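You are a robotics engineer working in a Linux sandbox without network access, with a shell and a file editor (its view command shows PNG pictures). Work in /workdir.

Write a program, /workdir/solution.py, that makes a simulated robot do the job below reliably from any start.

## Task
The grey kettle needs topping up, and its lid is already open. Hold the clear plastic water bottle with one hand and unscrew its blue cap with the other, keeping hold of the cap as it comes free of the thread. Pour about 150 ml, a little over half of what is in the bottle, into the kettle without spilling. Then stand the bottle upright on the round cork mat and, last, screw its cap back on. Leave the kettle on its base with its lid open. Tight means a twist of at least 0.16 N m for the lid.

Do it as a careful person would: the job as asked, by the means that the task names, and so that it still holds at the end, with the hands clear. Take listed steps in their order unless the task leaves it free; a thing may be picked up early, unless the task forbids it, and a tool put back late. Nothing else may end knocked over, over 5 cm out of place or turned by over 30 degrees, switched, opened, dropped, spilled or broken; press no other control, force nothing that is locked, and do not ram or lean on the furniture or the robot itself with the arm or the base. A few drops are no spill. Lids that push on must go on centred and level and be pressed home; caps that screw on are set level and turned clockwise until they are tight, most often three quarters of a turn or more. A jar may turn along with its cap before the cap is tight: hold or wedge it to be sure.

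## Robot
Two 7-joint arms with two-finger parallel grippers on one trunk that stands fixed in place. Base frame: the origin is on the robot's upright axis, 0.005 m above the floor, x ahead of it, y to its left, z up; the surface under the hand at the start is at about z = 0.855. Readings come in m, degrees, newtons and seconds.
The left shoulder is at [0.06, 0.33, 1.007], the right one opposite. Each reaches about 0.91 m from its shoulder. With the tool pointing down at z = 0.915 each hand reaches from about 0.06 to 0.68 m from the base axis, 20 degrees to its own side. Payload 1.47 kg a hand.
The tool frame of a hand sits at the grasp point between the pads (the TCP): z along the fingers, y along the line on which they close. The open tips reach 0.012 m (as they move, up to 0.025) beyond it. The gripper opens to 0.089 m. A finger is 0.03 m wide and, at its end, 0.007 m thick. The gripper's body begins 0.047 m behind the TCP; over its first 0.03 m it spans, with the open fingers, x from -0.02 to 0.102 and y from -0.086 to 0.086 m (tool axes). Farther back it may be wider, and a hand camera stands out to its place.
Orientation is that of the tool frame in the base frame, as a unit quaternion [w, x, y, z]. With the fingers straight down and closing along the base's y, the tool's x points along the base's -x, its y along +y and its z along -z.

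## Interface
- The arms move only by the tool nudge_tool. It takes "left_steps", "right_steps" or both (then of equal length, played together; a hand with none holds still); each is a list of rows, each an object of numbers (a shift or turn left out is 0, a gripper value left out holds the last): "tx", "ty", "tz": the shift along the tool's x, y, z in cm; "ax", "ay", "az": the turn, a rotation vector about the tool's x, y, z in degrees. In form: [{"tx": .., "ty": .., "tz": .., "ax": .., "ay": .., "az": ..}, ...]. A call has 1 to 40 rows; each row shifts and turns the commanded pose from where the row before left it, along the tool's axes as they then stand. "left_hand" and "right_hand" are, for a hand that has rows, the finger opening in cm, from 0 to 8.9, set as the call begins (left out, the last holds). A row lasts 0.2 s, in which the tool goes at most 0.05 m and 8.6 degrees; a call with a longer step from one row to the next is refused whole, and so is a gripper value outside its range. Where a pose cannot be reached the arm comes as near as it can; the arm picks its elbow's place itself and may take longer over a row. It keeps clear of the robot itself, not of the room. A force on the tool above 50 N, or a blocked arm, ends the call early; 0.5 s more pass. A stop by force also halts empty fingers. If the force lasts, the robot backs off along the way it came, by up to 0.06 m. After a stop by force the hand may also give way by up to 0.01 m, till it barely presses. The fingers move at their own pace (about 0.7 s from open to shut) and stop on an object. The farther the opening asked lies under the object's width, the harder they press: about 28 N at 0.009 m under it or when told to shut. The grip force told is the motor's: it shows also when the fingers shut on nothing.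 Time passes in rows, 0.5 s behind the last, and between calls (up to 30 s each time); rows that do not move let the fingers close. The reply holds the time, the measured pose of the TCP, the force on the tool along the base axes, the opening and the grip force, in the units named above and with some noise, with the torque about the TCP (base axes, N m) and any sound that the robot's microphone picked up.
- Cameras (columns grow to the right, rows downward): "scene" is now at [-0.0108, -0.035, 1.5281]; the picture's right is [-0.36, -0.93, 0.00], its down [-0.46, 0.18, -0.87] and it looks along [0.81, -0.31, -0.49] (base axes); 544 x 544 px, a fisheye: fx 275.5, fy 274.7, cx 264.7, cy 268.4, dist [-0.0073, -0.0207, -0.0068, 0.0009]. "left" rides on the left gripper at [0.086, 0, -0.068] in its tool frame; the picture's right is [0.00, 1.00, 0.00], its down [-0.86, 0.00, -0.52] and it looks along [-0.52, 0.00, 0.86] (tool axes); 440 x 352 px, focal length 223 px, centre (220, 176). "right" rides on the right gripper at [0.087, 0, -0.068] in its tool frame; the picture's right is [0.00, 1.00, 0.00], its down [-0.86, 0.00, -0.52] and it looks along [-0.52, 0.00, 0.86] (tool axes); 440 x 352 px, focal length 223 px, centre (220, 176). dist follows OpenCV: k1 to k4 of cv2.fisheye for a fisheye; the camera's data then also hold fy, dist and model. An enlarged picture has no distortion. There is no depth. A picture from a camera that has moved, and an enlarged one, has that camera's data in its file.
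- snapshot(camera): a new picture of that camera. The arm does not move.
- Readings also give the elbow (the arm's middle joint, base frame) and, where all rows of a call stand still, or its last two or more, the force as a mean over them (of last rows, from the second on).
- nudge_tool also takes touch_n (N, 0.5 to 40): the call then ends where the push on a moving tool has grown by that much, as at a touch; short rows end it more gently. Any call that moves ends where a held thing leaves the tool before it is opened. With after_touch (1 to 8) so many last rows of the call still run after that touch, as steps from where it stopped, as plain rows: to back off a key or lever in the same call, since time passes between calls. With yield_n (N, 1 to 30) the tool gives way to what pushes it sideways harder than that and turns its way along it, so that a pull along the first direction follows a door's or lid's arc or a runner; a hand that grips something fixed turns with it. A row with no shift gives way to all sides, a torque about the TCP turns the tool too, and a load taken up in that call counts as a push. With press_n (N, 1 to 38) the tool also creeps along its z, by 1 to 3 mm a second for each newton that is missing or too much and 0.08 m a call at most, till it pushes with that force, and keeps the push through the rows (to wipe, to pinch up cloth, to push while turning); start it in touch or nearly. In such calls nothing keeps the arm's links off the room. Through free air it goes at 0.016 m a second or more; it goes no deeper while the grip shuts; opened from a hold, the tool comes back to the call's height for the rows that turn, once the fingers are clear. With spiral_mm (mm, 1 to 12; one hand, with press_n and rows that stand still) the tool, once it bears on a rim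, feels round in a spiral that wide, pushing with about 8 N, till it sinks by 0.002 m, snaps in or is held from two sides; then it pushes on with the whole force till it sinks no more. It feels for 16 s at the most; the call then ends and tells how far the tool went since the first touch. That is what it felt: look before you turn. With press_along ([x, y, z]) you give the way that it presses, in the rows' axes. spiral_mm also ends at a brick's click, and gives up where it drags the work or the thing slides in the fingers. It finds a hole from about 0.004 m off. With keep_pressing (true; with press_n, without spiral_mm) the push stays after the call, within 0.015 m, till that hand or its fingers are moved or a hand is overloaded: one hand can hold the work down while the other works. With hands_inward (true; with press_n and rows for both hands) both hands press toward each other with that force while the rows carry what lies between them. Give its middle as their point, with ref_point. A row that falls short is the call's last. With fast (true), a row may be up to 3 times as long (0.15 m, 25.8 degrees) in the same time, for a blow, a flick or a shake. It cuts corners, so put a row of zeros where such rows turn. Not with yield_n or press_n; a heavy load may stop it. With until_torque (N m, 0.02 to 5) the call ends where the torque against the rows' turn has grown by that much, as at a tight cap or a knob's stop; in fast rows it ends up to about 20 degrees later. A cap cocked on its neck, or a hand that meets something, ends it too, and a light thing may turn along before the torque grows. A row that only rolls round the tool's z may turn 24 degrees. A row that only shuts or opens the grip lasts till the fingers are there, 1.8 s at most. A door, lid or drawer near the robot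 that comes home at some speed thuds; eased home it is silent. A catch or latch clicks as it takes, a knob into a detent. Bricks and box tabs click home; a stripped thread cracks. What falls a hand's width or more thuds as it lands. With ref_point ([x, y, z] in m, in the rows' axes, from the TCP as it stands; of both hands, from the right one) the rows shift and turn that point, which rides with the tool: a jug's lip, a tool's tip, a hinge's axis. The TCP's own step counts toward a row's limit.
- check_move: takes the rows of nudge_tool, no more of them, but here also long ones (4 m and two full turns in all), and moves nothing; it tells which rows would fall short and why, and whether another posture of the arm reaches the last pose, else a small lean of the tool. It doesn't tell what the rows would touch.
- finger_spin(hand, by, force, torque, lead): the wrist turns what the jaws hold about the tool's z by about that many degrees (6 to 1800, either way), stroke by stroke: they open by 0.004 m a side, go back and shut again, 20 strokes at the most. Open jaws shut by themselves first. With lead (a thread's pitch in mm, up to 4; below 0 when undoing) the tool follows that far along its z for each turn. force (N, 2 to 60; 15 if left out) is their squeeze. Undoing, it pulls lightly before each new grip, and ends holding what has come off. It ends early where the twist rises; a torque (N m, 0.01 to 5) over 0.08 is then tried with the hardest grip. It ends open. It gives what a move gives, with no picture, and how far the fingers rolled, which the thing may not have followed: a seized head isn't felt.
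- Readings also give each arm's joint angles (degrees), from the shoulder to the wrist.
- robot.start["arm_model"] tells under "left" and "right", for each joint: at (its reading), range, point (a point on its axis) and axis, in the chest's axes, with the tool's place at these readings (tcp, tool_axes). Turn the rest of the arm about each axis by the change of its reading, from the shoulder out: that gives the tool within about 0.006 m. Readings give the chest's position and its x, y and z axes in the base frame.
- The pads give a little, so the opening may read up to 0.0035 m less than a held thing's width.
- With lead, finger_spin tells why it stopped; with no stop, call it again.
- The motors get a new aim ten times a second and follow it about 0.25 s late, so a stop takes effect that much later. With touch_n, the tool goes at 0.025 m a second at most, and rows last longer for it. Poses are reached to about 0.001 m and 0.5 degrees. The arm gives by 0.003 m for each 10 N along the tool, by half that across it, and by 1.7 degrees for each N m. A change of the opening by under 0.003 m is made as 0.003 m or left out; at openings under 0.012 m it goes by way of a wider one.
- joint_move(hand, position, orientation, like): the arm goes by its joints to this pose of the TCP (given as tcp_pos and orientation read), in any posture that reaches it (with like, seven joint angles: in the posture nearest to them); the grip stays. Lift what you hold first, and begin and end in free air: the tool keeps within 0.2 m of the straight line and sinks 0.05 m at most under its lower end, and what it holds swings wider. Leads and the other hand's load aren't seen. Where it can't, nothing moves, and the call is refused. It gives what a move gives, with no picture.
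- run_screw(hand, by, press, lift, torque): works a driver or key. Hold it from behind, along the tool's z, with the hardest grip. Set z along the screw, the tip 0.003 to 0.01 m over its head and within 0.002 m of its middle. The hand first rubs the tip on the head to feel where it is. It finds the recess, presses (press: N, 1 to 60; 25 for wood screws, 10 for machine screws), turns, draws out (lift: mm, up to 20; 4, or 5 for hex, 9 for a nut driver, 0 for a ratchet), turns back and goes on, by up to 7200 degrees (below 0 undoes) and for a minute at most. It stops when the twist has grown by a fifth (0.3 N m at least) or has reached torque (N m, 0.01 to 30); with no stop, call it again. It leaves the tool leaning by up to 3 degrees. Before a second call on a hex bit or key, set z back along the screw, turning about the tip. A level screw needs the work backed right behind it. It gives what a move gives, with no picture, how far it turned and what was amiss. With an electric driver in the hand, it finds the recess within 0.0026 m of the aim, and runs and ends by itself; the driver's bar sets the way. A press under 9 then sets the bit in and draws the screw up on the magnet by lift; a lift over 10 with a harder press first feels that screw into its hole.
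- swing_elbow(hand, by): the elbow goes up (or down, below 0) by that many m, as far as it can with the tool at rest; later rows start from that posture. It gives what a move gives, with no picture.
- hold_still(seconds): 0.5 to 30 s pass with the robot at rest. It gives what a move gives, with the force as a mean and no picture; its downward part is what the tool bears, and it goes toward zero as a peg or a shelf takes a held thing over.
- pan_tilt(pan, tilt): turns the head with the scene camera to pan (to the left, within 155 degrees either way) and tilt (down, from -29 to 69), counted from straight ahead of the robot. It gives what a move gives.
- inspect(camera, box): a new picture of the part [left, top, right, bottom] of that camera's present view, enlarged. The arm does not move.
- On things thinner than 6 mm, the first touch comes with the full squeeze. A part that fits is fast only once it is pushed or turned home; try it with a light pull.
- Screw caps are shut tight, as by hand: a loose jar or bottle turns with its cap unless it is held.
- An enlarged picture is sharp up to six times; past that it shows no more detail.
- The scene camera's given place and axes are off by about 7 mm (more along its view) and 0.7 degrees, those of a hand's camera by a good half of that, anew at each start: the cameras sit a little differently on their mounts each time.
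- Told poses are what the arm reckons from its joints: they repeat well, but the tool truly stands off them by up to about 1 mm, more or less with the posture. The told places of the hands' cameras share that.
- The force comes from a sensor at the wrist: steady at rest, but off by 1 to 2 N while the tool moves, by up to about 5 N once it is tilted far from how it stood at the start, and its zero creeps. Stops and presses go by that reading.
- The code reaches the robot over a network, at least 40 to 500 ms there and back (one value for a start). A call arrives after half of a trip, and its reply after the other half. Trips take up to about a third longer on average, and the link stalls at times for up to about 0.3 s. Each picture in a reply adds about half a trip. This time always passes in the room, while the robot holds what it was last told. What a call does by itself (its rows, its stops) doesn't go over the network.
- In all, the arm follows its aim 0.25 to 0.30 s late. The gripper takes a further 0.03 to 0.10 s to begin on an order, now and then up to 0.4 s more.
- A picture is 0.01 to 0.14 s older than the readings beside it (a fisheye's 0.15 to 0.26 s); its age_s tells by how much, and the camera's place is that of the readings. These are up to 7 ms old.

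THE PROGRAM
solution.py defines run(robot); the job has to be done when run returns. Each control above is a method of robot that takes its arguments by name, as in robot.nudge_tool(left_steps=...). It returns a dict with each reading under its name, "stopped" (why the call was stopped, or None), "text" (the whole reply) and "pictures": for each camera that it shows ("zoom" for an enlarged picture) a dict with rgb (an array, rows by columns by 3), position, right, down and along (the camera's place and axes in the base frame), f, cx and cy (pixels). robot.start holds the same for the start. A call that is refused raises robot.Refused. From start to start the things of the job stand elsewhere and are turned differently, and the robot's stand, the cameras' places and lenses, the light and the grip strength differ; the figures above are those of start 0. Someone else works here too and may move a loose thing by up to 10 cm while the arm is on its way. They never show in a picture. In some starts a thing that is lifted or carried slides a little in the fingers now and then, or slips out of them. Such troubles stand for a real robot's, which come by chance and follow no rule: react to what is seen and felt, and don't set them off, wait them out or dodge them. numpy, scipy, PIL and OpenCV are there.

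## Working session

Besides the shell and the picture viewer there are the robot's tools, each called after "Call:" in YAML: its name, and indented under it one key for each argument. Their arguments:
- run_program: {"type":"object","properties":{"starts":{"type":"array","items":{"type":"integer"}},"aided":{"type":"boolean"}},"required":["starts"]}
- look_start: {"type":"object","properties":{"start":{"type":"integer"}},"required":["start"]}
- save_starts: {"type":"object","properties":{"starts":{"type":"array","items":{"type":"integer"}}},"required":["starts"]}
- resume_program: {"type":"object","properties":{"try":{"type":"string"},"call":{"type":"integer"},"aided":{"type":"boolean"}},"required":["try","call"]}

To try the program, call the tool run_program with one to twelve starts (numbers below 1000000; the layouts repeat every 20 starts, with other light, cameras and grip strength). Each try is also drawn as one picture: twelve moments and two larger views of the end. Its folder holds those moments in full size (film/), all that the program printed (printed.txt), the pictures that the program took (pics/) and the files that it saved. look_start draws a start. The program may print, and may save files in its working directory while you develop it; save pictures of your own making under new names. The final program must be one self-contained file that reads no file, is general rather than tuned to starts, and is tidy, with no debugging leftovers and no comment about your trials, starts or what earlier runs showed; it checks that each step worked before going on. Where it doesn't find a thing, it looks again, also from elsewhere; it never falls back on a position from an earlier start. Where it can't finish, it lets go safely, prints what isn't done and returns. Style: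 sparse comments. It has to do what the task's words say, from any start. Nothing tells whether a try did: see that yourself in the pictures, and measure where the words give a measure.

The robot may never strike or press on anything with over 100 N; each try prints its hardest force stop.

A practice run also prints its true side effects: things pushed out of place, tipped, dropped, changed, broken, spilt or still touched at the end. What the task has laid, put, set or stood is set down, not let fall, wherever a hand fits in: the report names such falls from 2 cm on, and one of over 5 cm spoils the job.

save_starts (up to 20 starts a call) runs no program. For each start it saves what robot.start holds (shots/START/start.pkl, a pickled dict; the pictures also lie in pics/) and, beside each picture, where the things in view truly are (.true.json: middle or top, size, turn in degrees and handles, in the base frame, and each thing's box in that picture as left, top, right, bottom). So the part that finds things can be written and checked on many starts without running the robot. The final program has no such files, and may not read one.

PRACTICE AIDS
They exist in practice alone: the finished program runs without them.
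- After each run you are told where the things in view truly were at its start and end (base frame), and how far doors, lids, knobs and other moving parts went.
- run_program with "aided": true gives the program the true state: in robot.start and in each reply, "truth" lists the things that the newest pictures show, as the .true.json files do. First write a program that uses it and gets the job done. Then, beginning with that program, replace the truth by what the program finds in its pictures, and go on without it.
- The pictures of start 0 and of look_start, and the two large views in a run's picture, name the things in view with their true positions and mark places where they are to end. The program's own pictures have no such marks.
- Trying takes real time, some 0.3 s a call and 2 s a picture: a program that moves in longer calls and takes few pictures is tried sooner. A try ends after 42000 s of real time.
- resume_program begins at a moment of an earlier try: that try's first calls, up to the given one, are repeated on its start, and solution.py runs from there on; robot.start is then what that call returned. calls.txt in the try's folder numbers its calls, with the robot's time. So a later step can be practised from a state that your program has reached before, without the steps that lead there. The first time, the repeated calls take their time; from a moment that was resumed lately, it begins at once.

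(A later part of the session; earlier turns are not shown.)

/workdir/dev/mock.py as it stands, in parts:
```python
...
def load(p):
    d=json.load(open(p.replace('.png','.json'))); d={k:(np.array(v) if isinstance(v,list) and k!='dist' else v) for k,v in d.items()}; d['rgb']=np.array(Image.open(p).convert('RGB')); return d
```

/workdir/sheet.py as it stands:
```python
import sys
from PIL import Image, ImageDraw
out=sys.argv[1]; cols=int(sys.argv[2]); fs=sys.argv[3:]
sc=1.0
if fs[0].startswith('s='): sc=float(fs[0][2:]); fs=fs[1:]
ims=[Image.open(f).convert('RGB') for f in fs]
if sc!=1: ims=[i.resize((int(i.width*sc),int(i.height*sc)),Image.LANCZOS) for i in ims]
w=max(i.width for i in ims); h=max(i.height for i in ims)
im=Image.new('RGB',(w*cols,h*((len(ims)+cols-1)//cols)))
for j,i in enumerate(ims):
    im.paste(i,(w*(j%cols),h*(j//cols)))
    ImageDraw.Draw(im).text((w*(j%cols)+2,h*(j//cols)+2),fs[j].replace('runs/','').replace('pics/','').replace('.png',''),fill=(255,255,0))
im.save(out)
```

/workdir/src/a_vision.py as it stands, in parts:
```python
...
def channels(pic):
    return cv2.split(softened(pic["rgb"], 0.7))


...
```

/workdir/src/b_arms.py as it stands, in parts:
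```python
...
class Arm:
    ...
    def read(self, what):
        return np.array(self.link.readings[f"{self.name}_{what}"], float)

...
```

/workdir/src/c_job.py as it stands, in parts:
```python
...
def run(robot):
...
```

```bash
cd /workdir && cat src/a_vision.py
```

```text
"""Uncap the water bottle, pour 150 ml into the kettle, stand it on the mat and recap it.

The right hand holds the bottle from the side; the left hand works the cap from above.
Lengths are in metres and angles in degrees, in the base frame.
"""
from collections import namedtuple
from itertools import takewhile

import cv2
import numpy as np
from scipy.spatial.transform import Rotation

EX, EY, UP = np.eye(3)

COUNTER_GUESS = 0.86
BOTTLE_RADIUS = 0.035
CAP_TOP = 0.2535            # over the bottle's foot; "top" is this point, cap on or off
CAP_WIDTH, CAP_HEIGHT = 0.032, 0.013
CAP_PROFILE = [(0.0135, 0.0), (0.0151, -0.0008), (0.0158, -0.0026), (0.0158, -0.013)]
RING_PROFILE = [(0.0154, -0.0148), (0.0154, -0.0178)]
MAT_RADIUS, MAT_HEIGHT = 0.068, 0.012
KETTLE_RIM_RADIUS, KETTLE_HEIGHT = 0.058, 0.211
BEAKER_RADIUS, BEAKER_HEIGHT = 0.04, 0.12

WIDE_OPEN = 0.089
FINGER_WIDTH = 0.03
FINGER_REACH = 0.025        # of the shut tips beyond the TCP
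HAND_BALLS = np.array([[0, 0.04, 0], [0, -0.04, 0], [0, 0.062, -0.05], [0, -0.062, -0.05], [0.08, 0, -0.07]])
GRIP_HEIGHT = 0.10          # of the right TCP over the bottle's foot
CAP_DEPTH = 0.012           # of the cap's top beyond the left TCP
THREAD_PITCH = 0.0035
CARRY_HEIGHT = 0.038        # of the bottle's foot over the counter
DOSE_ML = 150.0
ML_PER_DEGREE = 22.0        # that a further tilt frees
FLOW_LEAD = 0.55            # seconds by which a new rate sets in before a step ends


class Failed(Exception):
    """A step could not be done."""


class Slipped(Failed):
    """What a hand held has fallen, or needs a new grip."""


# ---------------------------------------------------------------- geometry

def turn(axis, degrees):
    return Rotation.from_rotvec(np.radians(degrees) * axis).as_matrix()


def unit(v):
    return v / np.linalg.norm(v)


def heading(degrees):
    a = np.radians(degrees)
    return np.stack([np.cos(a), np.sin(a), np.zeros_like(a)], -1)


def bearing(v):
    return np.degrees(np.arctan2(v[..., 1], v[..., 0]))


def wrapped(degrees):
    return (degrees + 180) % 360 - 180


def flat_distance(a, b):
    return np.linalg.norm(a[..., :2] - b[..., :2], axis=-1)


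def at_height(p, z):
    return np.array([p[0], p[1], z])


def gap_to(posts, points):
    """How far points lie from the nearest of some upright cylinders, given as (top, radius)."""
    outs = [np.array([flat_distance(points, top) - radius, points[:, 2] - top[2]]) for top, radius in posts]
    return np.min([np.hypot(*np.maximum(out, 0)) + np.minimum(out.max(0), 0) for out in outs], 0)


def lathe(profile, axis=UP):
    """Points on a body of revolution, given as (radius, height) pairs."""
    circle = heading(np.arange(0.0, 360.0, 5.0))
    points = np.vstack([r * circle + h * UP for r, h in profile])
    return Rotation.align_vectors([axis], [UP])[0].apply(points)


def camera_axes(pic):
    return np.array([pic["right"], pic["down"], pic["along"]])


def project(pic, points):
    x, y, z = np.moveaxis((points - pic["position"]) @ camera_axes(pic).T, -1, 0)
    if pic.get("model") == "fisheye":
        r = np.hypot(x, y) + 1e-12
        t = np.arctan2(r, z)
        scale = t * np.polyval([*pic["dist"][::-1], 1.0], t * t) / r
    else:
        scale = 1.0 / np.maximum(z, 1e-3)
    return np.stack([pic["cx"] + pic["f"] * x * scale,
                     pic["cy"] + pic.get("fy", pic["f"]) * y * scale], -1)


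def on_plane(pic, pixel, point, normal=UP):
    """Where the ray through a pixel meets a plane."""
    v = (np.asarray(pixel, float) - [pic["cx"], pic["cy"]]) / [pic["f"], pic.get("fy", pic["f"])]
    if pic.get("model") == "fisheye":
        v = cv2.fisheye.undistortPoints(v.reshape(1, 1, 2), np.eye(3), np.array(pic["dist"])).ravel()
    ray = np.append(v, 1.0) @ camera_axes(pic)
    return pic["position"] + ray * ((point - pic["position"]) @ normal) / (ray @ normal)


def pixels_per_metre(pic, point):
    return float(pic["f"] / np.linalg.norm(point - pic["position"]))


def on_counter(p):
    return 0.18 < p[0] < 0.85 and -0.5 < p[1] < 0.62


# ------------------------------------------------------------------ vision

OUTWARD = heading(np.arange(0.0, 360.0, 7.5))[:, :2]


def channels(pic):
    return cv2.split(softened(pic["rgb"], 0.7))


def blue_mask(pic):
    r, g, b = channels(pic)
    return ((b - g > 0.2 * b + 5) & (b - r > 0.22 * b + 5)).astype(np.uint8)


def cork_mask(pic):
    r, g, b = channels(pic)
    return (r - b > 0.27 * r + 6) & (g - b > 0.33 * (r - b)) & (g - b < 0.95 * (r - b)) & (r > 45)


def blobs(mask, least, bridge=1):
    """Pixel lists of a mask's patches, largest first; gaps under `bridge` pixels are spanned."""
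    joined = cv2.dilate(mask.astype(np.uint8), np.ones((bridge, bridge), np.uint8))
    labels = cv2.connectedComponents(joined)[1] * mask
    counts = np.bincount(labels.ravel())
    order = [k for k in np.argsort(-counts) if k and counts[k] >= least]
    return [np.argwhere(labels == k)[:, ::-1] for k in order[:25]]


def softened(image, blur):
    return cv2.GaussianBlur(image.astype(np.float32), (0, 0), blur)


def pick(image, pixels):
    u, v = np.moveaxis(pixels - 0.5, -1, 0).astype(np.float32)
    return cv2.remap(image, u, v, cv2.INTER_LINEAR, borderMode=cv2.BORDER_REPLICATE)


def sample(image, pic, points):
    return pick(image, project(pic, points))


def best_place(score, near, span, z):
    """Coarse-to-fine search of a level plane; returns the best place and its score."""
    for step in (span / 55, span / 400):
        ticks = np.arange(-span, span, step)
        grid = np.stack(np.meshgrid(near[0] + ticks, near[1] + ticks, [z]), -1).reshape(-1, 1, 3)
        scores = np.where(grid[:, 0, 0] > 0.22, score(grid), -9.0)
        near, span = grid[scores.argmax(), 0], 1.5 * step
    return near, scores.max()


def match_outline(pic, mask, shape, centre, normals):
    """Shift and scale a convex shape's outline onto the mask's edge; returns its place and score."""
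    swell = round(0.0005 * pixels_per_metre(pic, centre))
    mask = cv2.distanceTransform(1 - mask, cv2.DIST_L2, 5) <= swell
    for span, growth, blur in ((0.012, 0.16, 0.0008), (0.0016, 0.06, 0.0004), (0.0004, 0.015, 0.0003)):
        scale = pic["f"] / ((centre - pic["position"]) @ pic["along"])
        middle, pixels = project(pic, centre), project(pic, centre + shape)
        outline = pixels[(pixels @ normals.T).argmax(0)] - middle
        ticks = np.linspace(-span, span, 25) * scale
        grid = np.stack(np.meshgrid(ticks, ticks, 1 + np.linspace(-growth, growth, 9)), -1).reshape(-1, 1, 3)
        edge = middle + grid[..., :2] + grid[..., 2:] * outline + swell * normals
        image, across = softened(mask, blur * scale), 1.5 * blur * scale * normals
        scores = (pick(image, edge - across) - pick(image, edge + across)).mean(1)
        *shift, size = grid[scores.argmax(), 0]
        centre = pic["position"] + (on_plane(pic, middle + shift, centre, pic["along"]) - pic["position"]) / size
    return centre, scores.max()


def fit_patch(pic, mask, shape, guess, least, normals=OUTWARD):
    """The best match of a shape to the mask's patches of at least that many square millimetres."""
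    mm = 0.001 * pixels_per_metre(pic, guess)
    found = [match_outline(pic, mask, shape, on_plane(pic, patch.mean(0), guess, pic["along"]), normals)
             for patch in blobs(mask, least * mm * mm, int(mm) + 1)[:8]]
    return max(found, key=lambda f: f[1], default=(None, 0.0))


def fit_top(pic, guess, capped, plane=UP, axis=UP, hidden=None):
    """The bottle's top in a close view, by its cap or by the blue ring that stays on its neck.

    It is taken to lie on the plane through the guess with the normal `plane`; without
    one, its size tells the range. `hidden` is a convex shape in front of it.
    """
    shape = lathe(CAP_PROFILE + RING_PROFILE if capped else RING_PROFILE, axis)
    middle, mask, normals = shape.mean(0), blue_mask(pic), OUTWARD
    if hidden is not None:
        cv2.fillConvexPoly(mask, cv2.convexHull(project(pic, hidden).astype(np.int32)), 0)
    if hidden is not None or not capped:
        near_side = project(pic, guess + 0.01 * np.cross(axis, np.cross(axis, pic["along"]))) - project(pic, guess)
        normals = normals[normals @ unit(near_side) > -0.1]
    centre, score = fit_patch(pic, mask, shape - middle, guess + middle, 300 if capped else 25, normals)
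    note('fit_top', None if centre is None else centre - middle, score)  #DEV
    if score < 0.5:
        return None
    return (centre if plane is None else on_plane(pic, project(pic, centre), guess + middle, plane)) - middle


def fit_cap(pic, guess):
    """Where the loose cap lies on the ground of the guess, and its axis.

    The axis points up if the closed end does, down if the hollow shows and is level for a cap on its side.
    """
    mask, drum = blue_mask(pic), [(0.0156, -0.006), (0.0156, 0.006)]
    centre, score, axis = max(((*fit_patch(pic, mask, lathe(drum, axis), guess + 0.01 * UP, 250), axis)
                               for axis in (UP, *heading(np.arange(0.0, 180.0, 10.0)))), key=lambda f: f[1])
    note('fit_cap', centre, score, axis)  #DEV
    if score < 0.55:
        return None, None
    middle = 0.5 * (CAP_HEIGHT if axis[2] else CAP_WIDTH) * UP
    place = on_plane(pic, project(pic, centre), guess + middle) - middle
    rim, within = (sample(np.log(channels(pic)[2] + 10), pic, place + lathe([(r, CAP_HEIGHT)])[None])
                   for r in (0.0145, 0.012))
    note('rim', np.median(rim - within))  #DEV
    return place, -axis if np.median(rim - within) > 0.08 else axis


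def wears_cap(pic, top):
    """Whether a solid blue patch, not just the thin ring, lies at the bottle's top."""
    depth = cv2.distanceTransform(blue_mask(pic), cv2.DIST_L2, 5) / pixels_per_metre(pic, top)
    note('wears_cap', sample(depth, pic, top + lathe([(0.004, -0.005), (0.011, -0.005)])[None]).max())  #DEV
    return sample(depth, pic, top + lathe([(0.004, -0.005), (0.011, -0.005)])[None]).max() > 0.006


def find_blue(pic, z, over_label):
    """Places at height z of blue patches as wide as the cap, the likeliest first."""
    mask = blue_mask(pic)
    blue, found = np.argwhere(mask)[:, ::-1], []
    for patch in blobs(mask, 4):
        place = at_height(on_plane(pic, patch.mean(0), (z - 0.01 if over_label else z + 0.01) * UP), z)
        width = CAP_WIDTH * pixels_per_metre(pic, place)
        label = np.linalg.norm(blue - project(pic, place - 0.15 * UP), axis=1) < 1.5 * width
        wrong_width = abs(np.log((np.ptp(patch, axis=0).max() + 1) / width))
        if on_counter(place):
            found.append((wrong_width + (over_label and label.sum() < 8), place))
    return [place for _, place in sorted(found, key=lambda f: f[0])]


def find_mat(pic, z):
    """The middle of the mat's upper face, which lies at height z."""
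    cork = softened(cork_mask(pic), 1.5)
    circle = heading(np.arange(0.0, 360.0, 10.0))

    def score(grid):
        inner, edge, outer = (sample(cork, pic, grid + (MAT_RADIUS + d) * circle - 0.003 * UP).mean(1)
                              for d in (-0.025, -0.007, 0.007))
        return np.minimum(inner, edge) - outer

    place, value = best_place(score, (0.5, 0.15), 0.45, z)
    note("find_mat", place, value)  #DEV
    return place if value > 0.3 else None


def shade_and_tint(pic, blur):
    rgb = softened(pic["rgb"], blur)
    return np.log(rgb.mean(2) + 10), np.ptp(rgb, axis=2) / (rgb.max(2) + 10)


def find_kettle(pic, z, near=None):
    """The middle of the kettle's rim: a dark opening on a plain grey body with a black foot.

    Near a known place the opening is enough, as the arm may hide the rest.
    """
    shade, tint = shade_and_tint(pic, max(0.6, pic["f"] / 900))
    circle = heading(np.arange(0.0, 360.0, 12.0))

    def wall(image, grid, radius, drop):
        front = heading(bearing(pic["position"] - grid) + np.arange(-66.0, 67.0, 12.0))
        return sample(image, pic, grid + radius * front - drop * UP)

    def opening(grid):
        inside = sample(shade, pic, grid + (KETTLE_RIM_RADIUS - 0.008) * circle)
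        rim = sample(shade, pic, grid + (KETTLE_RIM_RADIUS + 0.001) * circle)
        hole = sample(shade, pic, grid + 0.025 * circle[::3]).mean(1, keepdims=True)
        edge = np.tanh(2 * (rim - inside))
        return (edge.mean(1) + np.percentile(edge, 25, axis=1)
                + np.tanh(2 * (wall(shade, grid, 0.061, 0.03) - hole)).mean(1))

    def whole(grid):
        foot = np.tanh(2 * (wall(shade, grid, 0.072, 0.165) - wall(shade, grid, 0.078, 0.195))).mean(1)
        mottle = np.abs(np.diff(wall(shade, grid, 0.061, 0.03))).mean(1)
        return opening(grid) + foot - 3 * mottle - 2 * np.median(wall(tint, grid, 0.061, 0.03), axis=1)

    place, value = best_place(whole, (0.55, -0.1), 0.36, z) if near is None else best_place(opening, near, 0.14, z)
    note("find_kettle", place, value)  #DEV
    return place if value > 1.85 else None


def find_beaker(pic, z):
    """The top of the white beaker: a plain bright cylinder with darker surroundings."""
    shade, tint = shade_and_tint(pic, 0.6)
    drops = np.linspace(0.02, 0.1, 6)[:, None] * UP

    def score(grid):
        toward = bearing(pic["position"] - grid)
        walls = [grid + 0.036 * heading(toward + a) - drops for a in (-45, 0, 45)]
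        wall = [sample(shade, pic, w) for w in walls]
        beside = [sample(shade, pic, grid + 0.055 * heading(toward + a) - drops) for a in (-80, 80)]
        below = sample(shade, pic, grid + 0.052 * heading(toward + np.linspace(-50, 50, 6)) - BEAKER_HEIGHT * UP)
        edges = [np.tanh(2 * (w - o)).mean(1) for w, o in zip(wall, (beside[0], below, beside[1]))]
        return (np.min(edges, 0) + np.mean(edges, 0) - 3 * np.mean([w.std(1) for w in wall], 0)
                - 2 * sample(tint, pic, walls[1]).mean(1))

    place, value = best_place(score, (0.6, 0.15), 0.36, z)
    note("find_beaker", place, value)  #DEV
    return place if value > 0.7 else None
```

```bash
cd /workdir && for s in 43 45 48 52; do echo == $s; grep -n "cap edge\|=====\|Taking\|\* pick\|\* lay" runs/019_start$s/log.txt | cut -c1-160; done; ls runs/019_start52 runs/019_start52/pics | head -120
```

```text
== 43
4:  * ===== find the things
15:  * ===== take hold of the bottle
38:  * ===== unscrew the cap
62:  * cap edge -0.0235
78:  * cap edge -0.0235
87:  * cap edge -0.024
88:  * ===== pour the water
180:  * ===== stand the bottle on the mat
255:  * ===== screw the cap back on
260:  * cap edge -0.0243
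277:  * cap edge -0.0243
== 45
4:  * ===== find the things
15:  * ===== take hold of the bottle
40:  * ===== unscrew the cap
66:  * cap edge 0.0
74:  * cap edge -0.0095
83:  * lay [0.42   0.43   0.9136] yaw -74.4948 lean 0.0 0.982
116:  * pick [0.4212 0.4287 0.8536] [0. 0. 1.] lean 0.0 twist 0.0 1.0
123:  * cap edge -0.0075
158:  * cap edge -0.0085
159:  * ===== pour the water
238:  * ===== stand the bottle on the mat
309:  * ===== screw the cap back on
313:  * cap edge -0.0077
330:  * cap edge -0.007
== 48
4:  * ===== find the things
15:  * ===== take hold of the bottle
40:  * ===== unscrew the cap
64:  * cap edge -0.016
72:  * cap edge -0.0163
73:  * ===== pour the water
162:  * ===== stand the bottle on the mat
243:  * ===== screw the cap back on
247:  * cap edge -0.016
265:  * cap edge -0.0165
== 52
4:  * ===== find the things
15:  * ===== take hold of the bottle
40:  * ===== unscrew the cap
67:  * cap edge -0.0245
89:  * cap edge -0.024
99:  * cap edge -0.0298
108:  * lay [0.42  0.13  0.922] yaw 20.963 lean 14.0 0.7518
141:  * pick [0.4268 0.1323 0.862 ] [0. 0. 1.] lean 14.0 twist 60.0 0.9333
149:  * cap edge 0.0
186:  * cap edge -0.02
197:  * lay [0.42   0.13   0.9218] yaw 20.963 lean 14.0 0.7663
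230:  * pick [0.4221 0.1317 0.8618] [0. 0. 1.] lean 14.0 twist 60.0 0.9333
238:  * cap edge -0.0005
274:  * cap edge -0.0198
282:  * lay [0.42  0.13  0.922] yaw 20.963 lean 14.0 0.7793
315:  * pick [0.4206 0.1322 0.862 ] [0. 0. 1.] lean 14.0 twist 60.0 0.9333
323:  * cap edge 0.0
358:  * cap edge -0.0185
368:  * lay [0.42   0.13   0.9216] yaw 20.963 lean 14.0 0.7762
401:  * pick [0.4209 0.1323 0.8616] [0. 0. 1.] lean 14.0 twist -30.0 0.9401
408:  * cap edge -0.0037
447:  * cap edge -0.0173
456:  * lay [0.42   0.13   0.9216] yaw 20.963 lean 14.0 0.8033
runs/019_start52:
calls.txt
film
film.png
log.txt
pics
printed.txt
solution.py
states.pkl

runs/019_start52/pics:
000_left.json
000_left.png
000_right.json
000_right.png
000_scene.json
000_scene.png
005_scene.json
005_scene.png
006_zoom.json
006_zoom.png
007_scene.json
007_scene.png
008_scene.json
008_scene.png
009_zoom.json
009_zoom.png
012_zoom.json
012_zoom.png
014_zoom.json
014_zoom.png
016_zoom.json
016_zoom.png
019_zoom.json
019_zoom.png
021_zoom.json
021_zoom.png
026_zoom.json
026_zoom.png
028_zoom.json
028_zoom.png
039_zoom.json
039_zoom.png
050_zoom.json
050_zoom.png
055_zoom.json
055_zoom.png
074_scene.json
074_scene.png
075_zoom.json
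075_zoom.png
077_zoom.json
077_zoom.png
080_zoom.json
080_zoom.png
082_zoom.json
082_zoom.png
083_zoom.json
083_zoom.png
091_zoom.json
091_zoom.png
096_scene.json
096_scene.png
097_zoom.json
097_zoom.png
099_zoom.json
099_zoom.png
102_zoom.json
102_zoom.png
104_zoom.json
104_zoom.png
106_zoom.json
106_zoom.png
108_zoom.json
108_zoom.png
113_zoom.json
113_zoom.png
130_scene.json
130_scene.png
131_zoom.json
131_zoom.png
133_zoom.json
133_zoom.png
135_zoom.json
135_zoom.png
138_zoom.json
138_zoom.png
139_zoom.json
139_zoom.png
146_zoom.json
146_zoom.png
150_scene.json
150_scene.png
151_zoom.json
151_zoom.png
153_zoom.json
153_zoom.png
155_zoom.json
155_zoom.png
157_zoom.json
157_zoom.png
159_zoom.json
159_zoom.png
162_zoom.json
162_zoom.png
166_zoom.json
166_zoom.png
182_scene.json
182_scene.png
183_zoom.json
183_zoom.png
185_zoom.json
185_zoom.png
187_zoom.json
187_zoom.png
189_zoom.json
189_zoom.png
190_zoom.json
190_zoom.png
197_zoom.json
```

```bash
cd /workdir && python3 - <<'E'
import re,subprocess
fs=[]
for s in (43,45,48,52):
    L=open(f'runs/019_start{s}/log.txt').read().split('\n')
    for i,l in enumerate(L):
        if 'cap edge' in l:
            j=i-1
            while not re.match(r'\d+ inspec',L[j]): j-=1
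            n=int(L[j].split()[0]); fs.append(f'runs/019_start{s}/pics/{n+1:03d}_zoom.png'); print(s,n,l)
import os
print([os.path.exists(f) for f in fs])
subprocess.run(['python3','sheet.py','/tmp/ce.png','6','s=0.6']+fs)
E
```

```text
43 34   * cap edge -0.0235
43 43   * cap edge -0.0235
43 47   * cap edge -0.024
43 134   * cap edge -0.0243
43 141   * cap edge -0.0243
45 33   * cap edge 0.0
45 37   * cap edge -0.0095
45 64   * cap edge -0.0075
45 83   * cap edge -0.0085
45 164   * cap edge -0.0077
45 171   * cap edge -0.007
48 33   * cap edge -0.016
48 37   * cap edge -0.0163
48 126   * cap edge -0.016
48 133   * cap edge -0.0165
52 33   * cap edge -0.0245
52 41   * cap edge -0.024
52 45   * cap edge -0.0298
52 73   * cap edge 0.0
52 92   * cap edge -0.02
52 120   * cap edge -0.0005
52 139   * cap edge -0.0198
52 167   * cap edge 0.0
52 186   * cap edge -0.0185
52 214   * cap edge -0.0037
52 233   * cap edge -0.0173
[False, False, False, False, False, False, False, False, False, True, False, False, False, False, False, False, False, False, False, False, False, False, False, True, False, False]Traceback (most recent call last):
  File "/workdir/sheet.py", line 6, in <module>
    ims=[Image.open(f).convert('RGB') for f in fs]
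         ~~~~~~~~~~^^^
    fp = builtins.open(filename, "rb")
FileNotFoundError: [Errno 2] No such file or directory: 'runs/019_start43/pics/035_zoom.png'
```

View /tmp/ce.png

```text
The path /tmp/ce.png does not exist. Please provide a valid path.
```

```bash
cd /workdir && cat > dev/picsof.py <<'E'
"""picsof.py run pattern : picture files whose following log lines match"""
import re,glob,sys
def pics(run,pattern):
    L=open(f'/workdir/runs/{run}/log.txt').read().split('\n')
    files=sorted(f for f in glob.glob(f'/workdir/runs/{run}/pics/*.png') if '/000_' not in f)
    k=-1; out=[]
    for l in L:
        if re.match(r'\d+ (inspec|snapsh)',l): k+=1
        elif pattern in l and k>=0 and k<len(files): out.append((files[k],l))
    return out
if __name__=='__main__':
    for f,l in pics(sys.argv[1],sys.argv[2]): print(f,l)
E
python3 - <<'E'
import sys,subprocess
sys.path.insert(0,'dev')
from picsof import pics
fs=[f for s in (43,45,48,52) for f,l in pics(f'019_start{s}','cap edge')]
subprocess.run(['python3','sheet.py','/tmp/ce.png','6','s=0.6']+fs)
E
```

```text
(no output)
```

View /tmp/ce.png

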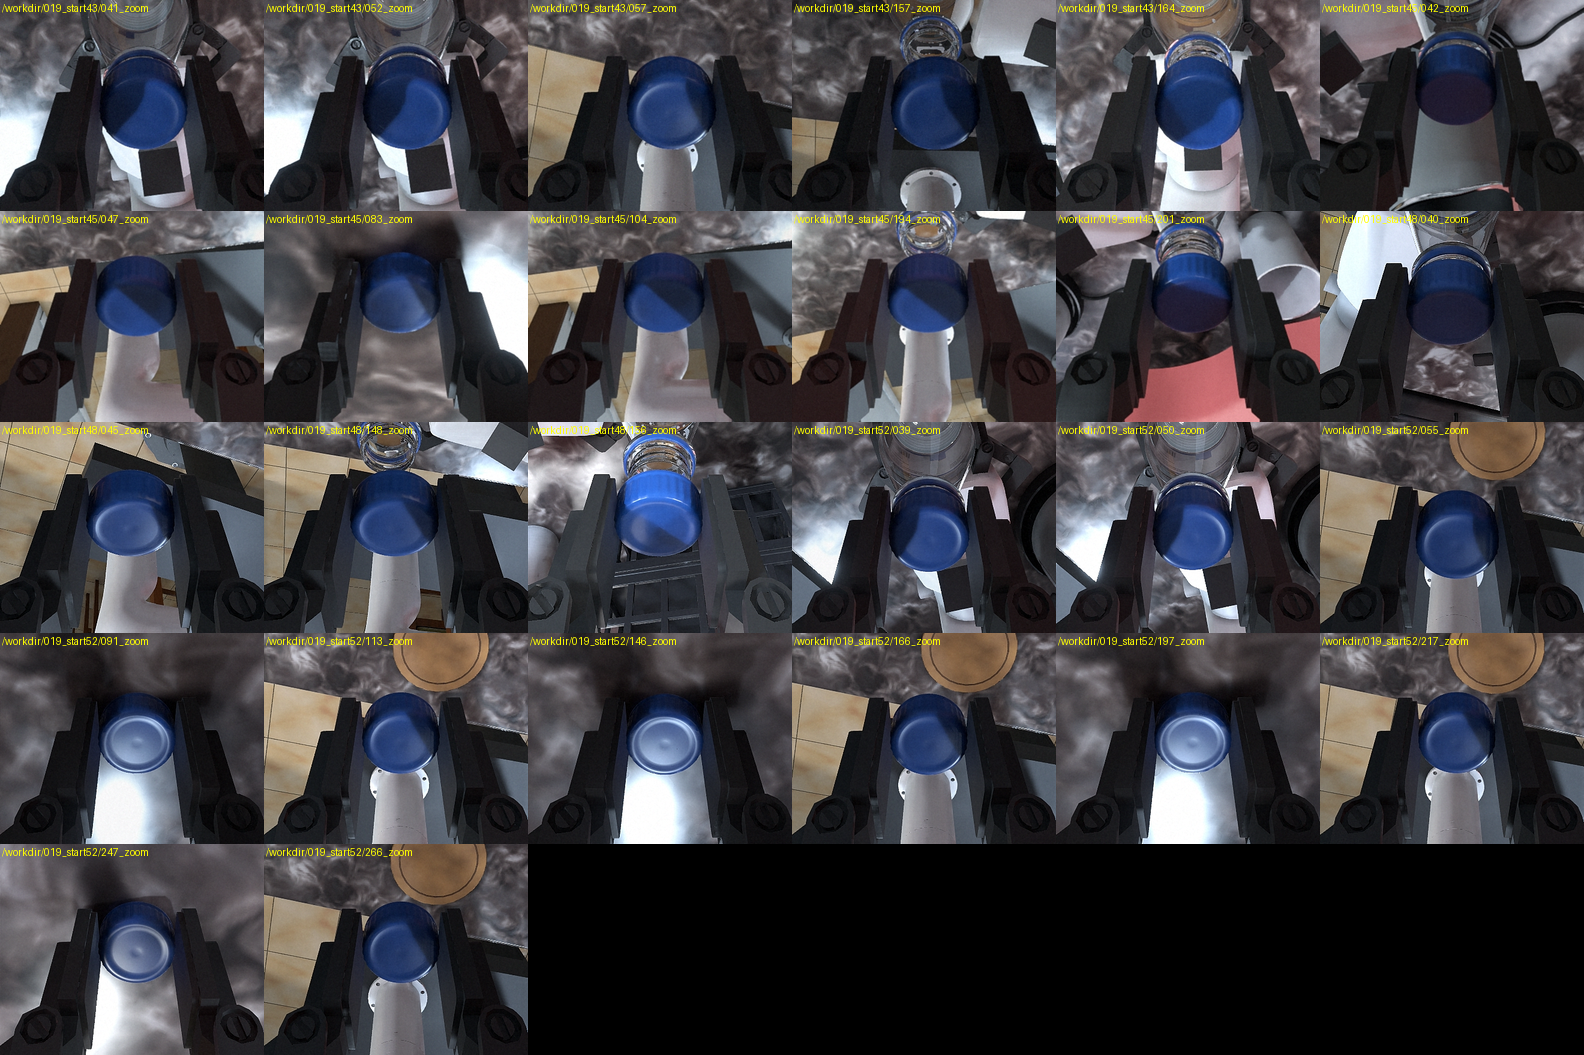

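```bash
cd /workdir && sed -n 56,112p runs/019_start52/log.txt | cut -c1-210
```

```text
29 nudge_ left=4 t 36.9 w4 [0.5603, 0.0886, 1.1269] F [0.1, 0.4, 0.1] M [-0.05, 0.02, 0.0] o 0.0496 q [1, 16, 24, 74, 7, 88, -77]
30 nudge_ left_hand=2.0 left=1 t 38.2 w5 [0.5605, 0.0886, 1.1272] F [1.0, 0.33, 0.25] M [-0.06, -0.02, 0.02] o 0.0312 q [1, 16, 24, 74, 7, 88, -77]
      T large water bottle [0.56, 0.086, 0.988] 156.0 0
      T lid [0.56, 0.086, 1.11] 156.0 0
31 nudge_ left=3 t 39.4 w6 [0.56, 0.0886, 1.1273] F [1.1, 0.6, -0.1] M [-0.04, 0.03, -0.26] o 0.0312 q [1, 14, 23, 77, 8, 86, -70]
      T large water bottle [0.56, 0.086, 0.988] 157.0 0
      T lid [0.56, 0.086, 1.11] 164.0 0
32 nudge_ left=18 t 43.7 w22 [0.5575, 0.0843, 1.1288] F [1.5, 1.0, -0.2] M [-0.07, -0.08, -0.07] o 0.0312 q [18, 16, 18, 73, -19, 90, 84]
      T large water bottle [0.56, 0.086, 0.988] 156.0 0
      T lid [0.559, 0.086, 1.112] -54.0 0
33 inspec camera=left t None w1
  * cap edge -0.0245
34 nudge_ touch_n=5.0 left=7 t 45.3 w7 [0.558, 0.0839, 1.1289] F [0.6, 0.6, -2.6] M [-0.08, -0.15, -0.06] o 0.0312 q [18, 16, 18, 73, -19, 90, 84] !! ["stopped in row 4 (left hand): the force on the tool change
      T large water bottle [0.561, 0.086, 0.988] 156.0 1
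      T lid [0.559, 0.085, 1.112] -54.0 0
35 nudge_ left=1 t 46.2 w4 [0.5575, 0.084, 1.1289] F [1.4, 0.7, -1.5] M [-0.12, -0.22, -0.05] o 0.0312 q [18, 15, 18, 74, -19, 90, 84]
      T large water bottle [0.56, 0.086, 0.988] 156.0 1
      T lid [0.559, 0.086, 1.112] -54.0 1
36 nudge_ left_hand=5.0 left=1 t 47.2 w4 [0.5575, 0.084, 1.129] F [-0.09, 0.67, -0.62] M [-0.09, -0.08, -0.04] o 0.0503 q [18, 16, 18, 73, -19, 91, 84]
      T large water bottle [0.561, 0.086, 0.988] 156.0 0
      T lid [0.56, 0.086, 1.112] -54.0 0
37 nudge_ left=19 t 51.7 w16 [0.5594, 0.0891, 1.1287] F [-0.3, 0.4, -0.1] M [-0.04, -0.05, 0.02] o 0.0503 q [2, 16, 22, 73, 8, 89, -78]
      T large water bottle [0.56, 0.086, 0.988] 156.0 0
38 nudge_ left_hand=2.0 left=1 t 52.7 w5 [0.5593, 0.0892, 1.129] F [0.57, 0.19, 0.15] M [-0.04, -0.04, 0.02] o 0.0312 q [2, 16, 22, 74, 8, 89, -78]
      T large water bottle [0.56, 0.086, 0.988] 156.0 1
      T lid [0.559, 0.086, 1.112] -54.0 1
39 nudge_ left=3 t 54.0 w5 [0.5591, 0.0889, 1.1291] F [0.5, 0.5, 0.2] M [-0.03, -0.01, -0.02] o 0.0312 q [2, 14, 22, 77, 8, 86, -70]
      T lid [0.559, 0.086, 1.112] -46.0 0
40 nudge_ left=18 t 58.2 w19 [0.5565, 0.0846, 1.1307] F [1.6, -0.1, -0.2] M [-0.12, -0.06, -0.05] o 0.0312 q [19, 16, 17, 73, -19, 91, 84]
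      T large water bottle [0.56, 0.087, 0.988] 156.0 0
      T lid [0.558, 0.087, 1.113] 96.0 1
41 inspec camera=left t None w1
      T large water bottle [0.559, 0.087, 0.988] 156.0 0
  * cap edge -0.024
42 nudge_ touch_n=5.0 left=7 t 60.4 w9 [0.5561, 0.0847, 1.1427] F [-0.2, 0.9, -0.6] M [-0.11, -0.05, -0.05] o 0.0312 q [20, 16, 17, 70, -19, 93, 83]
      T large water bottle [0.56, 0.086, 0.988] 156.0 0
      T lid [0.558, 0.087, 1.125] 96.0 1
43 nudge_ left=2 t 61.6 w5 [0.5552, 0.0842, 1.1681] F [-0.7, 0.8, -0.5] M [-0.1, -0.1, -0.04] o 0.0312 q [21, 19, 17, 62, -20, 99, 82]
      T lid [0.557, 0.086, 1.155] 99.0 1
44 nudge_ left=12 t 64.6 w13 [0.456, 0.4168, 1.2034] F [0.2, 0.7, -0.3] M [-0.1, 0.01, -0.03] o 0.0312 q [2, -21, -10, 103, -5, 84, 4]
      T lid [0.459, 0.417, 1.19] 62.0 2
45 inspec camera=left t None w1
      T lid [0.459, 0.418, 1.19] 62.0 2
  * cap edge -0.0298
46 nudge_ left=5 t 66.4 w8 [0.356, 0.43, 1.3014] F [-0.1, 0.9, -0.5] M [-0.13, -0.04, -0.05] o 0.0312 q [-1, -28, -9, 88, -7, 105, 6]
      T lid [0.359, 0.431, 1.289] 68.0 2
47 nudge_ right_hand=8.9 right=1 t 67.5 w3 [0.5596, 0.0856, 0.9612] F [-0.69, 0.14, -0.99] M [0.12, -0.04, -0.06] o 0.0887 q [2, 24, 29, 121, 136, 54, -165]
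      T large water bottle [0.561, 0.086, 0.988] 156.0 0
      T lid [0.359, 0.431, 1.29] 68.0 2
48 nudge_ right=11 t 70.3 w9 [0.5362, 0.0395, 1.1961] F [-0.4, 0.1, -0.4] M [0.07, -0.02, -0.03] o 0.0887 q [-1, -9, 28, 121, 121, 45, -125]
49 nudge_ right=4 t 71.8 w5 [0.5346, 0.0397, 1.2903] F [-0.6, 0.1, -1.2] M [0.16, -0.07, -0.06] o 0.0887 q [-1, -12, 27, 112, 109, 40, -108]
50 nudge_ right=15 t 75.4 w12 [0.3258, -0.4407, 1.2877] F [-0.3, 0.3, 0.0] M [-0.05, -0.03, 0.01] o 0.0887 q [-17, -20, -4, 81, -1, 119, -141]
  * lay [0.42  0.13  0.922] yaw 20.963 lean 14.0 0.7518
51 nudge_ left=26 t 81.5 w22 [0.4179, 0.1315, 0.9226] F [-0.4, 0.8, -0.6] M [-0.12, -0.08, -0.05] o 0.0312 q [7, -15, 27, 142, -7, 44, 58]
      T lid [0.421, 0.133, 0.91] 71.0 1
52 nudge_ touch_n=2.5 left=31 t 86.9 w22 [0.4176, 0.1309, 0.8908] F [-0.7, 1.1, -0.2] M [-0.13, -0.09, -0.05] o 0.0312 q [6, -12, 28, 144, -10, 38, 62] !! ["stopped in row 24 (left hand): the force on the tool 
      T lid [0.42, 0.132, 0.878] 71.0 1
```

```bash
cd /workdir && python3 sheet.py /tmp/ce.png 3 s=1.2 runs/019_start52/pics/0{39,50,55}_zoom.png; cat dev/mock.py | head -60
```

```text
import pickle,glob,json,sys,time
src=''.join(open(f).read() for f in sorted(glob.glob('/workdir/src/*.py')))
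exec(src)
np.set_printoptions(precision=2,suppress=True,linewidth=200)
NOTES=[]
def note(*a): NOTES.append(a)
STOP=None; DRY=True
def layout(n):
    T={}
    for f in glob.glob(f'/workdir/shots/{n}/**/*.true.json',recursive=True):
        d=json.load(open(f)); d=d if isinstance(d,list) else d.get('things',d)
        for t in d: T[t['name']]=t
    z0=T['large water bottle']['foot_top_z'][0]
    return z0,at_height(T['large water bottle']['centre'],z0+CAP_TOP),at_height(T['kettle']['centre'],z0+KETTLE_HEIGHT)+.031*EY,at_height(T['cork trivet']['centre'],z0+.012)
class Fake:
    class Refused(Exception): pass
    def __init__(s,n): s.start=pickle.load(open(f'/workdir/shots/{n}/start.pkl','rb')); s.qs={'left':[],'right':[]}
    def put(s,h,pose,q):
        s.qs[h].append(q)
        return {h+'_tcp_pos':pose.p,h+'_orientation':np.roll(Rotation.from_matrix(pose.R).as_quat(),1),h+'_joint angles':q,'stopped':None}
    def joint_move(s,hand,position,orientation,like): return s.put(hand,Pose(np.array(position),Rotation.from_quat(np.roll(orientation,-1)).as_matrix()),np.array(like))
    def nudge_tool(s,**kw):
        h='left' if 'left_steps' in kw else 'right'; arm=getattr(s.job,h); p,R=arm.pose; q=arm.read('joint angles')
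        for r in kw[h+'_steps']:
            t=np.array([r['tx'],r['ty'],r['tz']])/100; a=np.array([r['ax'],r['ay'],r['az']])
            assert np.linalg.norm(t)<=.05 and (np.linalg.norm(a)<=8.6 or (np.abs(a[:2]).max()<1e-4 and abs(a[2])<=24)),r
            p=p+R@t; R=R@Rotation.from_rotvec(a,degrees=True).as_matrix(); q=arm.solve(Pose(p,R),q)[0]; s.qs[h].append(q)
        return s.put(h,Pose(p,R),q)
def make(n):
    f=Fake(n); j=f.job=Job(f); j.counter,j.top,j.kettle,j.mat=layout(n)
    j.find_kettle=lambda:j.kettle; j.find_mat=lambda:j.mat; j.glance_at_kettle=lambda g:g
    return f,j

from PIL import Image
def load(p):
    d=json.load(open(p.replace('.png','.json'))); d={k:(np.array(v) if isinstance(v,list) and k!='dist' else v) for k,v in d.items()}; d['rgb']=np.array(Image.open(p).convert('RGB')); return d
```

View /tmp/ce.png

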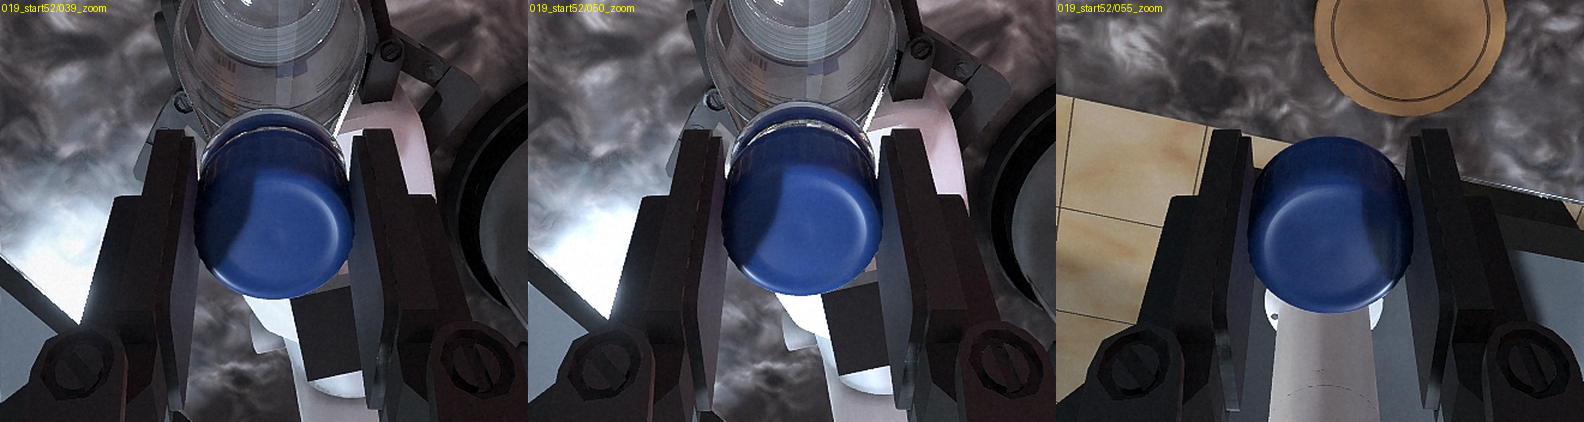

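```bash
cd /workdir && cat > /tmp/t1.py <<'E'
import sys
sys.path.insert(0,'dev')
from mock import *
from picsof import pics
fs=[f for s in (43,45,48,52) for f,l in pics(f'019_start{s}','cap edge')]
T=[]
for f in fs:
    pic=load(f); r,g,b=channels(pic)
    c=np.clip((b-g-4)/(b+1)/0.4,0,1)
    T.append(cv2.resize(cv2.applyColorMap((c*255).astype(np.uint8),cv2.COLORMAP_JET),None,fx=.6,fy=.6))
while len(T)%6: T.append(0*T[0])
cv2.imwrite('/tmp/ce.png',np.vstack([np.hstack(T[i:i+6]) for i in range(0,len(T),6)]))
E
python3 /tmp/t1.py
```

```text
(no output)
```

View /tmp/ce.png

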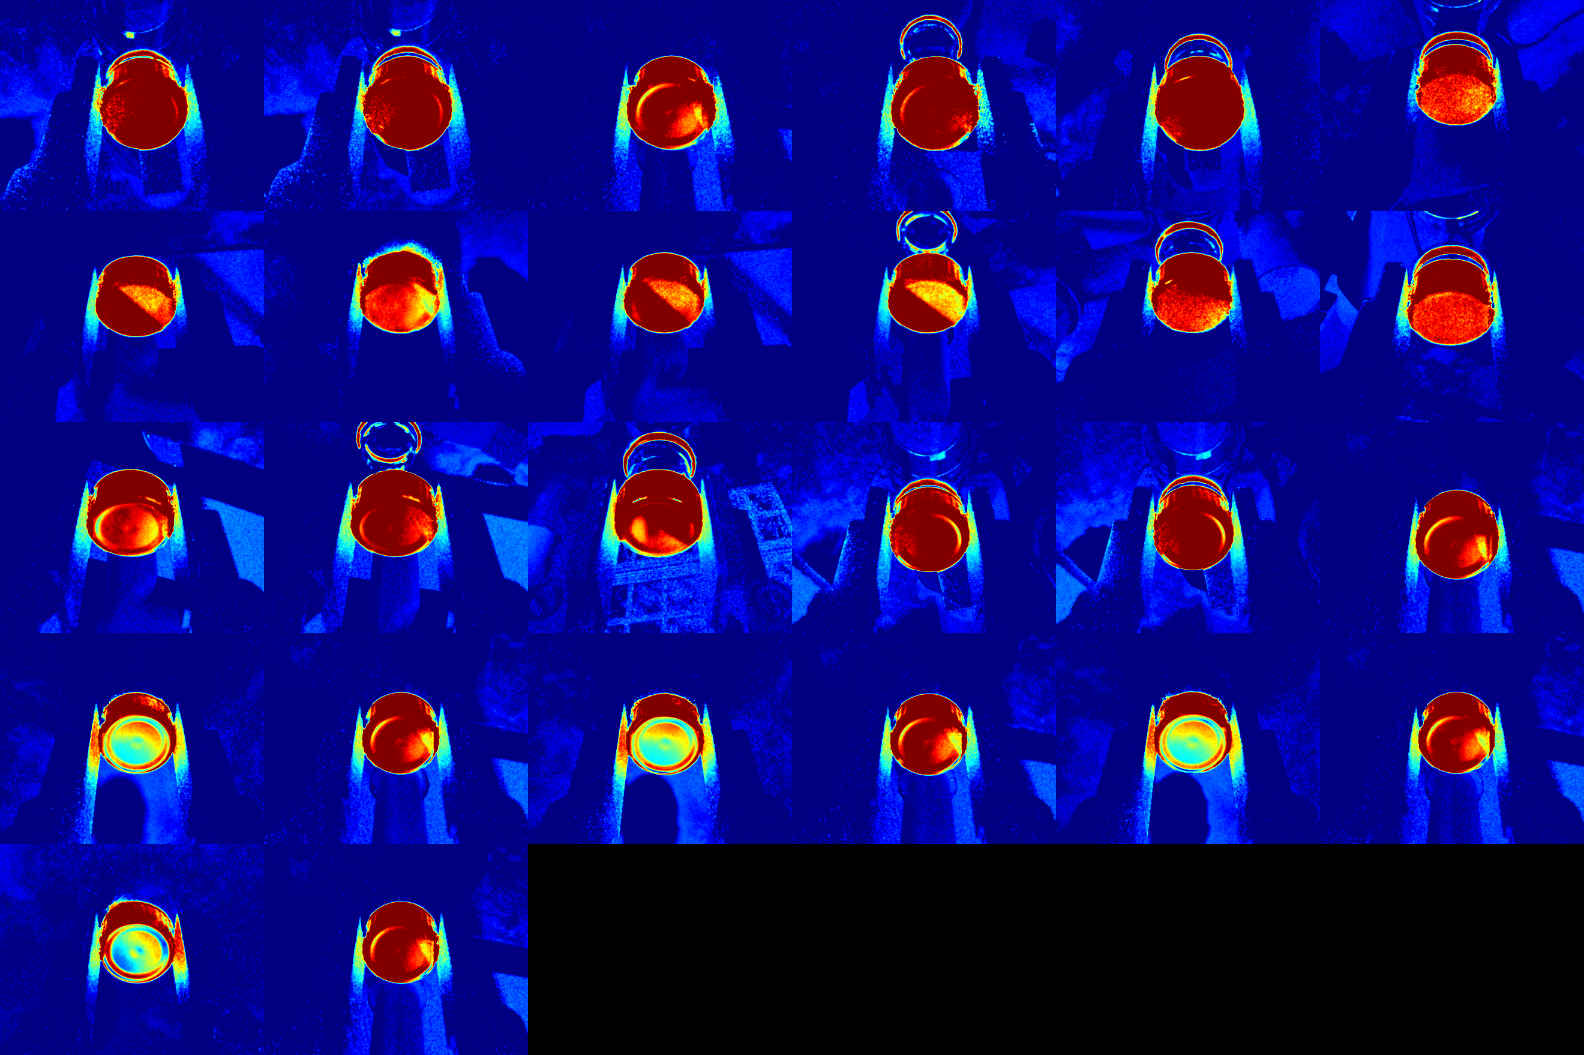

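```bash
cd /workdir && cat dev/tv.py | head -50; cat dev/fitcap.py | head -40; grep -n "left the tool" runs/01[5-9]*/log.txt | cut -c1-200
```

```text
import pickle,glob,time,json
exec(open('src/a_vision.py').read())
V=[]
def note(*a): V.append(np.round(a[-1],2))
np.set_printoptions(precision=2,suppress=True,linewidth=170)
for f in sorted(glob.glob('runs/010*/data.pkl')):
    D,th,K=pickle.load(open(f,'rb')); z0=th['large water bottle']['foot_top_z'][0]; V.clear()
    T=at_height(th['large water bottle']['centre'],z0+CAP_TOP); M=at_height(th['cork trivet']['centre'],z0+.012)
    e=lambda a,b: None if a is None else ((a-b)[:2]*1000).round()
    t=time.time()
    c=fit_top(D['zcap'],T,True)
    m=find_mat(D['scene'],M[2]); ml=find_mat(D['left'],M[2])
    print(f[14:16],'top',e(c,T),'mat',e(m,M),e(ml,M),*V,'%.1fs'%(time.time()-t))
import json
exec(open('src/a_vision.py').read())
from PIL import Image
np.set_printoptions(precision=4,suppress=True,linewidth=170)
def load(p):
    d={k:(np.array(v) if isinstance(v,list) else v) for k,v in json.load(open(p+'.json')).items()}; d['rgb']=np.array(Image.open(p+'.png').convert('RGB')); return d
if __name__=='__main__':
  for p,g in [('runs/006_start4/pics/008_zoom',[.422,-.032,1.1225]),('runs/003_start0/pics/041_zoom',[.43,.03,1.1225])]:
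    pic=load(p); patch=blobs(blue_mask(pic),300,7)[0]
    n=heading(np.arange(0,360,5.))[:,:2]; seen=((cv2.convexHull(patch.astype(np.int32))[:,0]+.5)@n.T).max(0)+.3
    def prof(x):
        f=x[3]; return [(.016-f+f*np.sin(a),-f+f*np.cos(a)) for a in np.radians([0,30,60,90])]+[(.016,-.013),(x[4],x[5])]
    def res(x): return ((project(pic,lathe(prof(x))+g+x[:3])@n.T).max(0)-seen)
    r=least_squares(res,[0,0,0,.002,.0155,-.018],x_scale=.001); print(r.x,np.abs(r.fun).mean(),pic['f'],np.linalg.norm(g-pic['position']),pic['along'])
runs/017_start53/log.txt:145:65 nudge_ left=10 t 98.3 w7 [0.3945, 0.3052, 1.2445] F [-0.1, -0.1, 0.2] M [0.01, 0.0, 0.0] o 0.0199 q [14, -17, -7, 87, -3, 110, 3] !! ['heard: thud, thud', 'stopped in r
runs/018_start7/log.txt:72:36 nudge_ left=23 t 67.2 w17 [0.3303, 0.3808, 1.2885] F [0.1, -0.1, -0.1] M [0.02, 0.02, 0.0] o 0.02 q [12, -23, -13, 82, -6, 120, 23] !! ['heard: thud', 'stopped in row 21 
```

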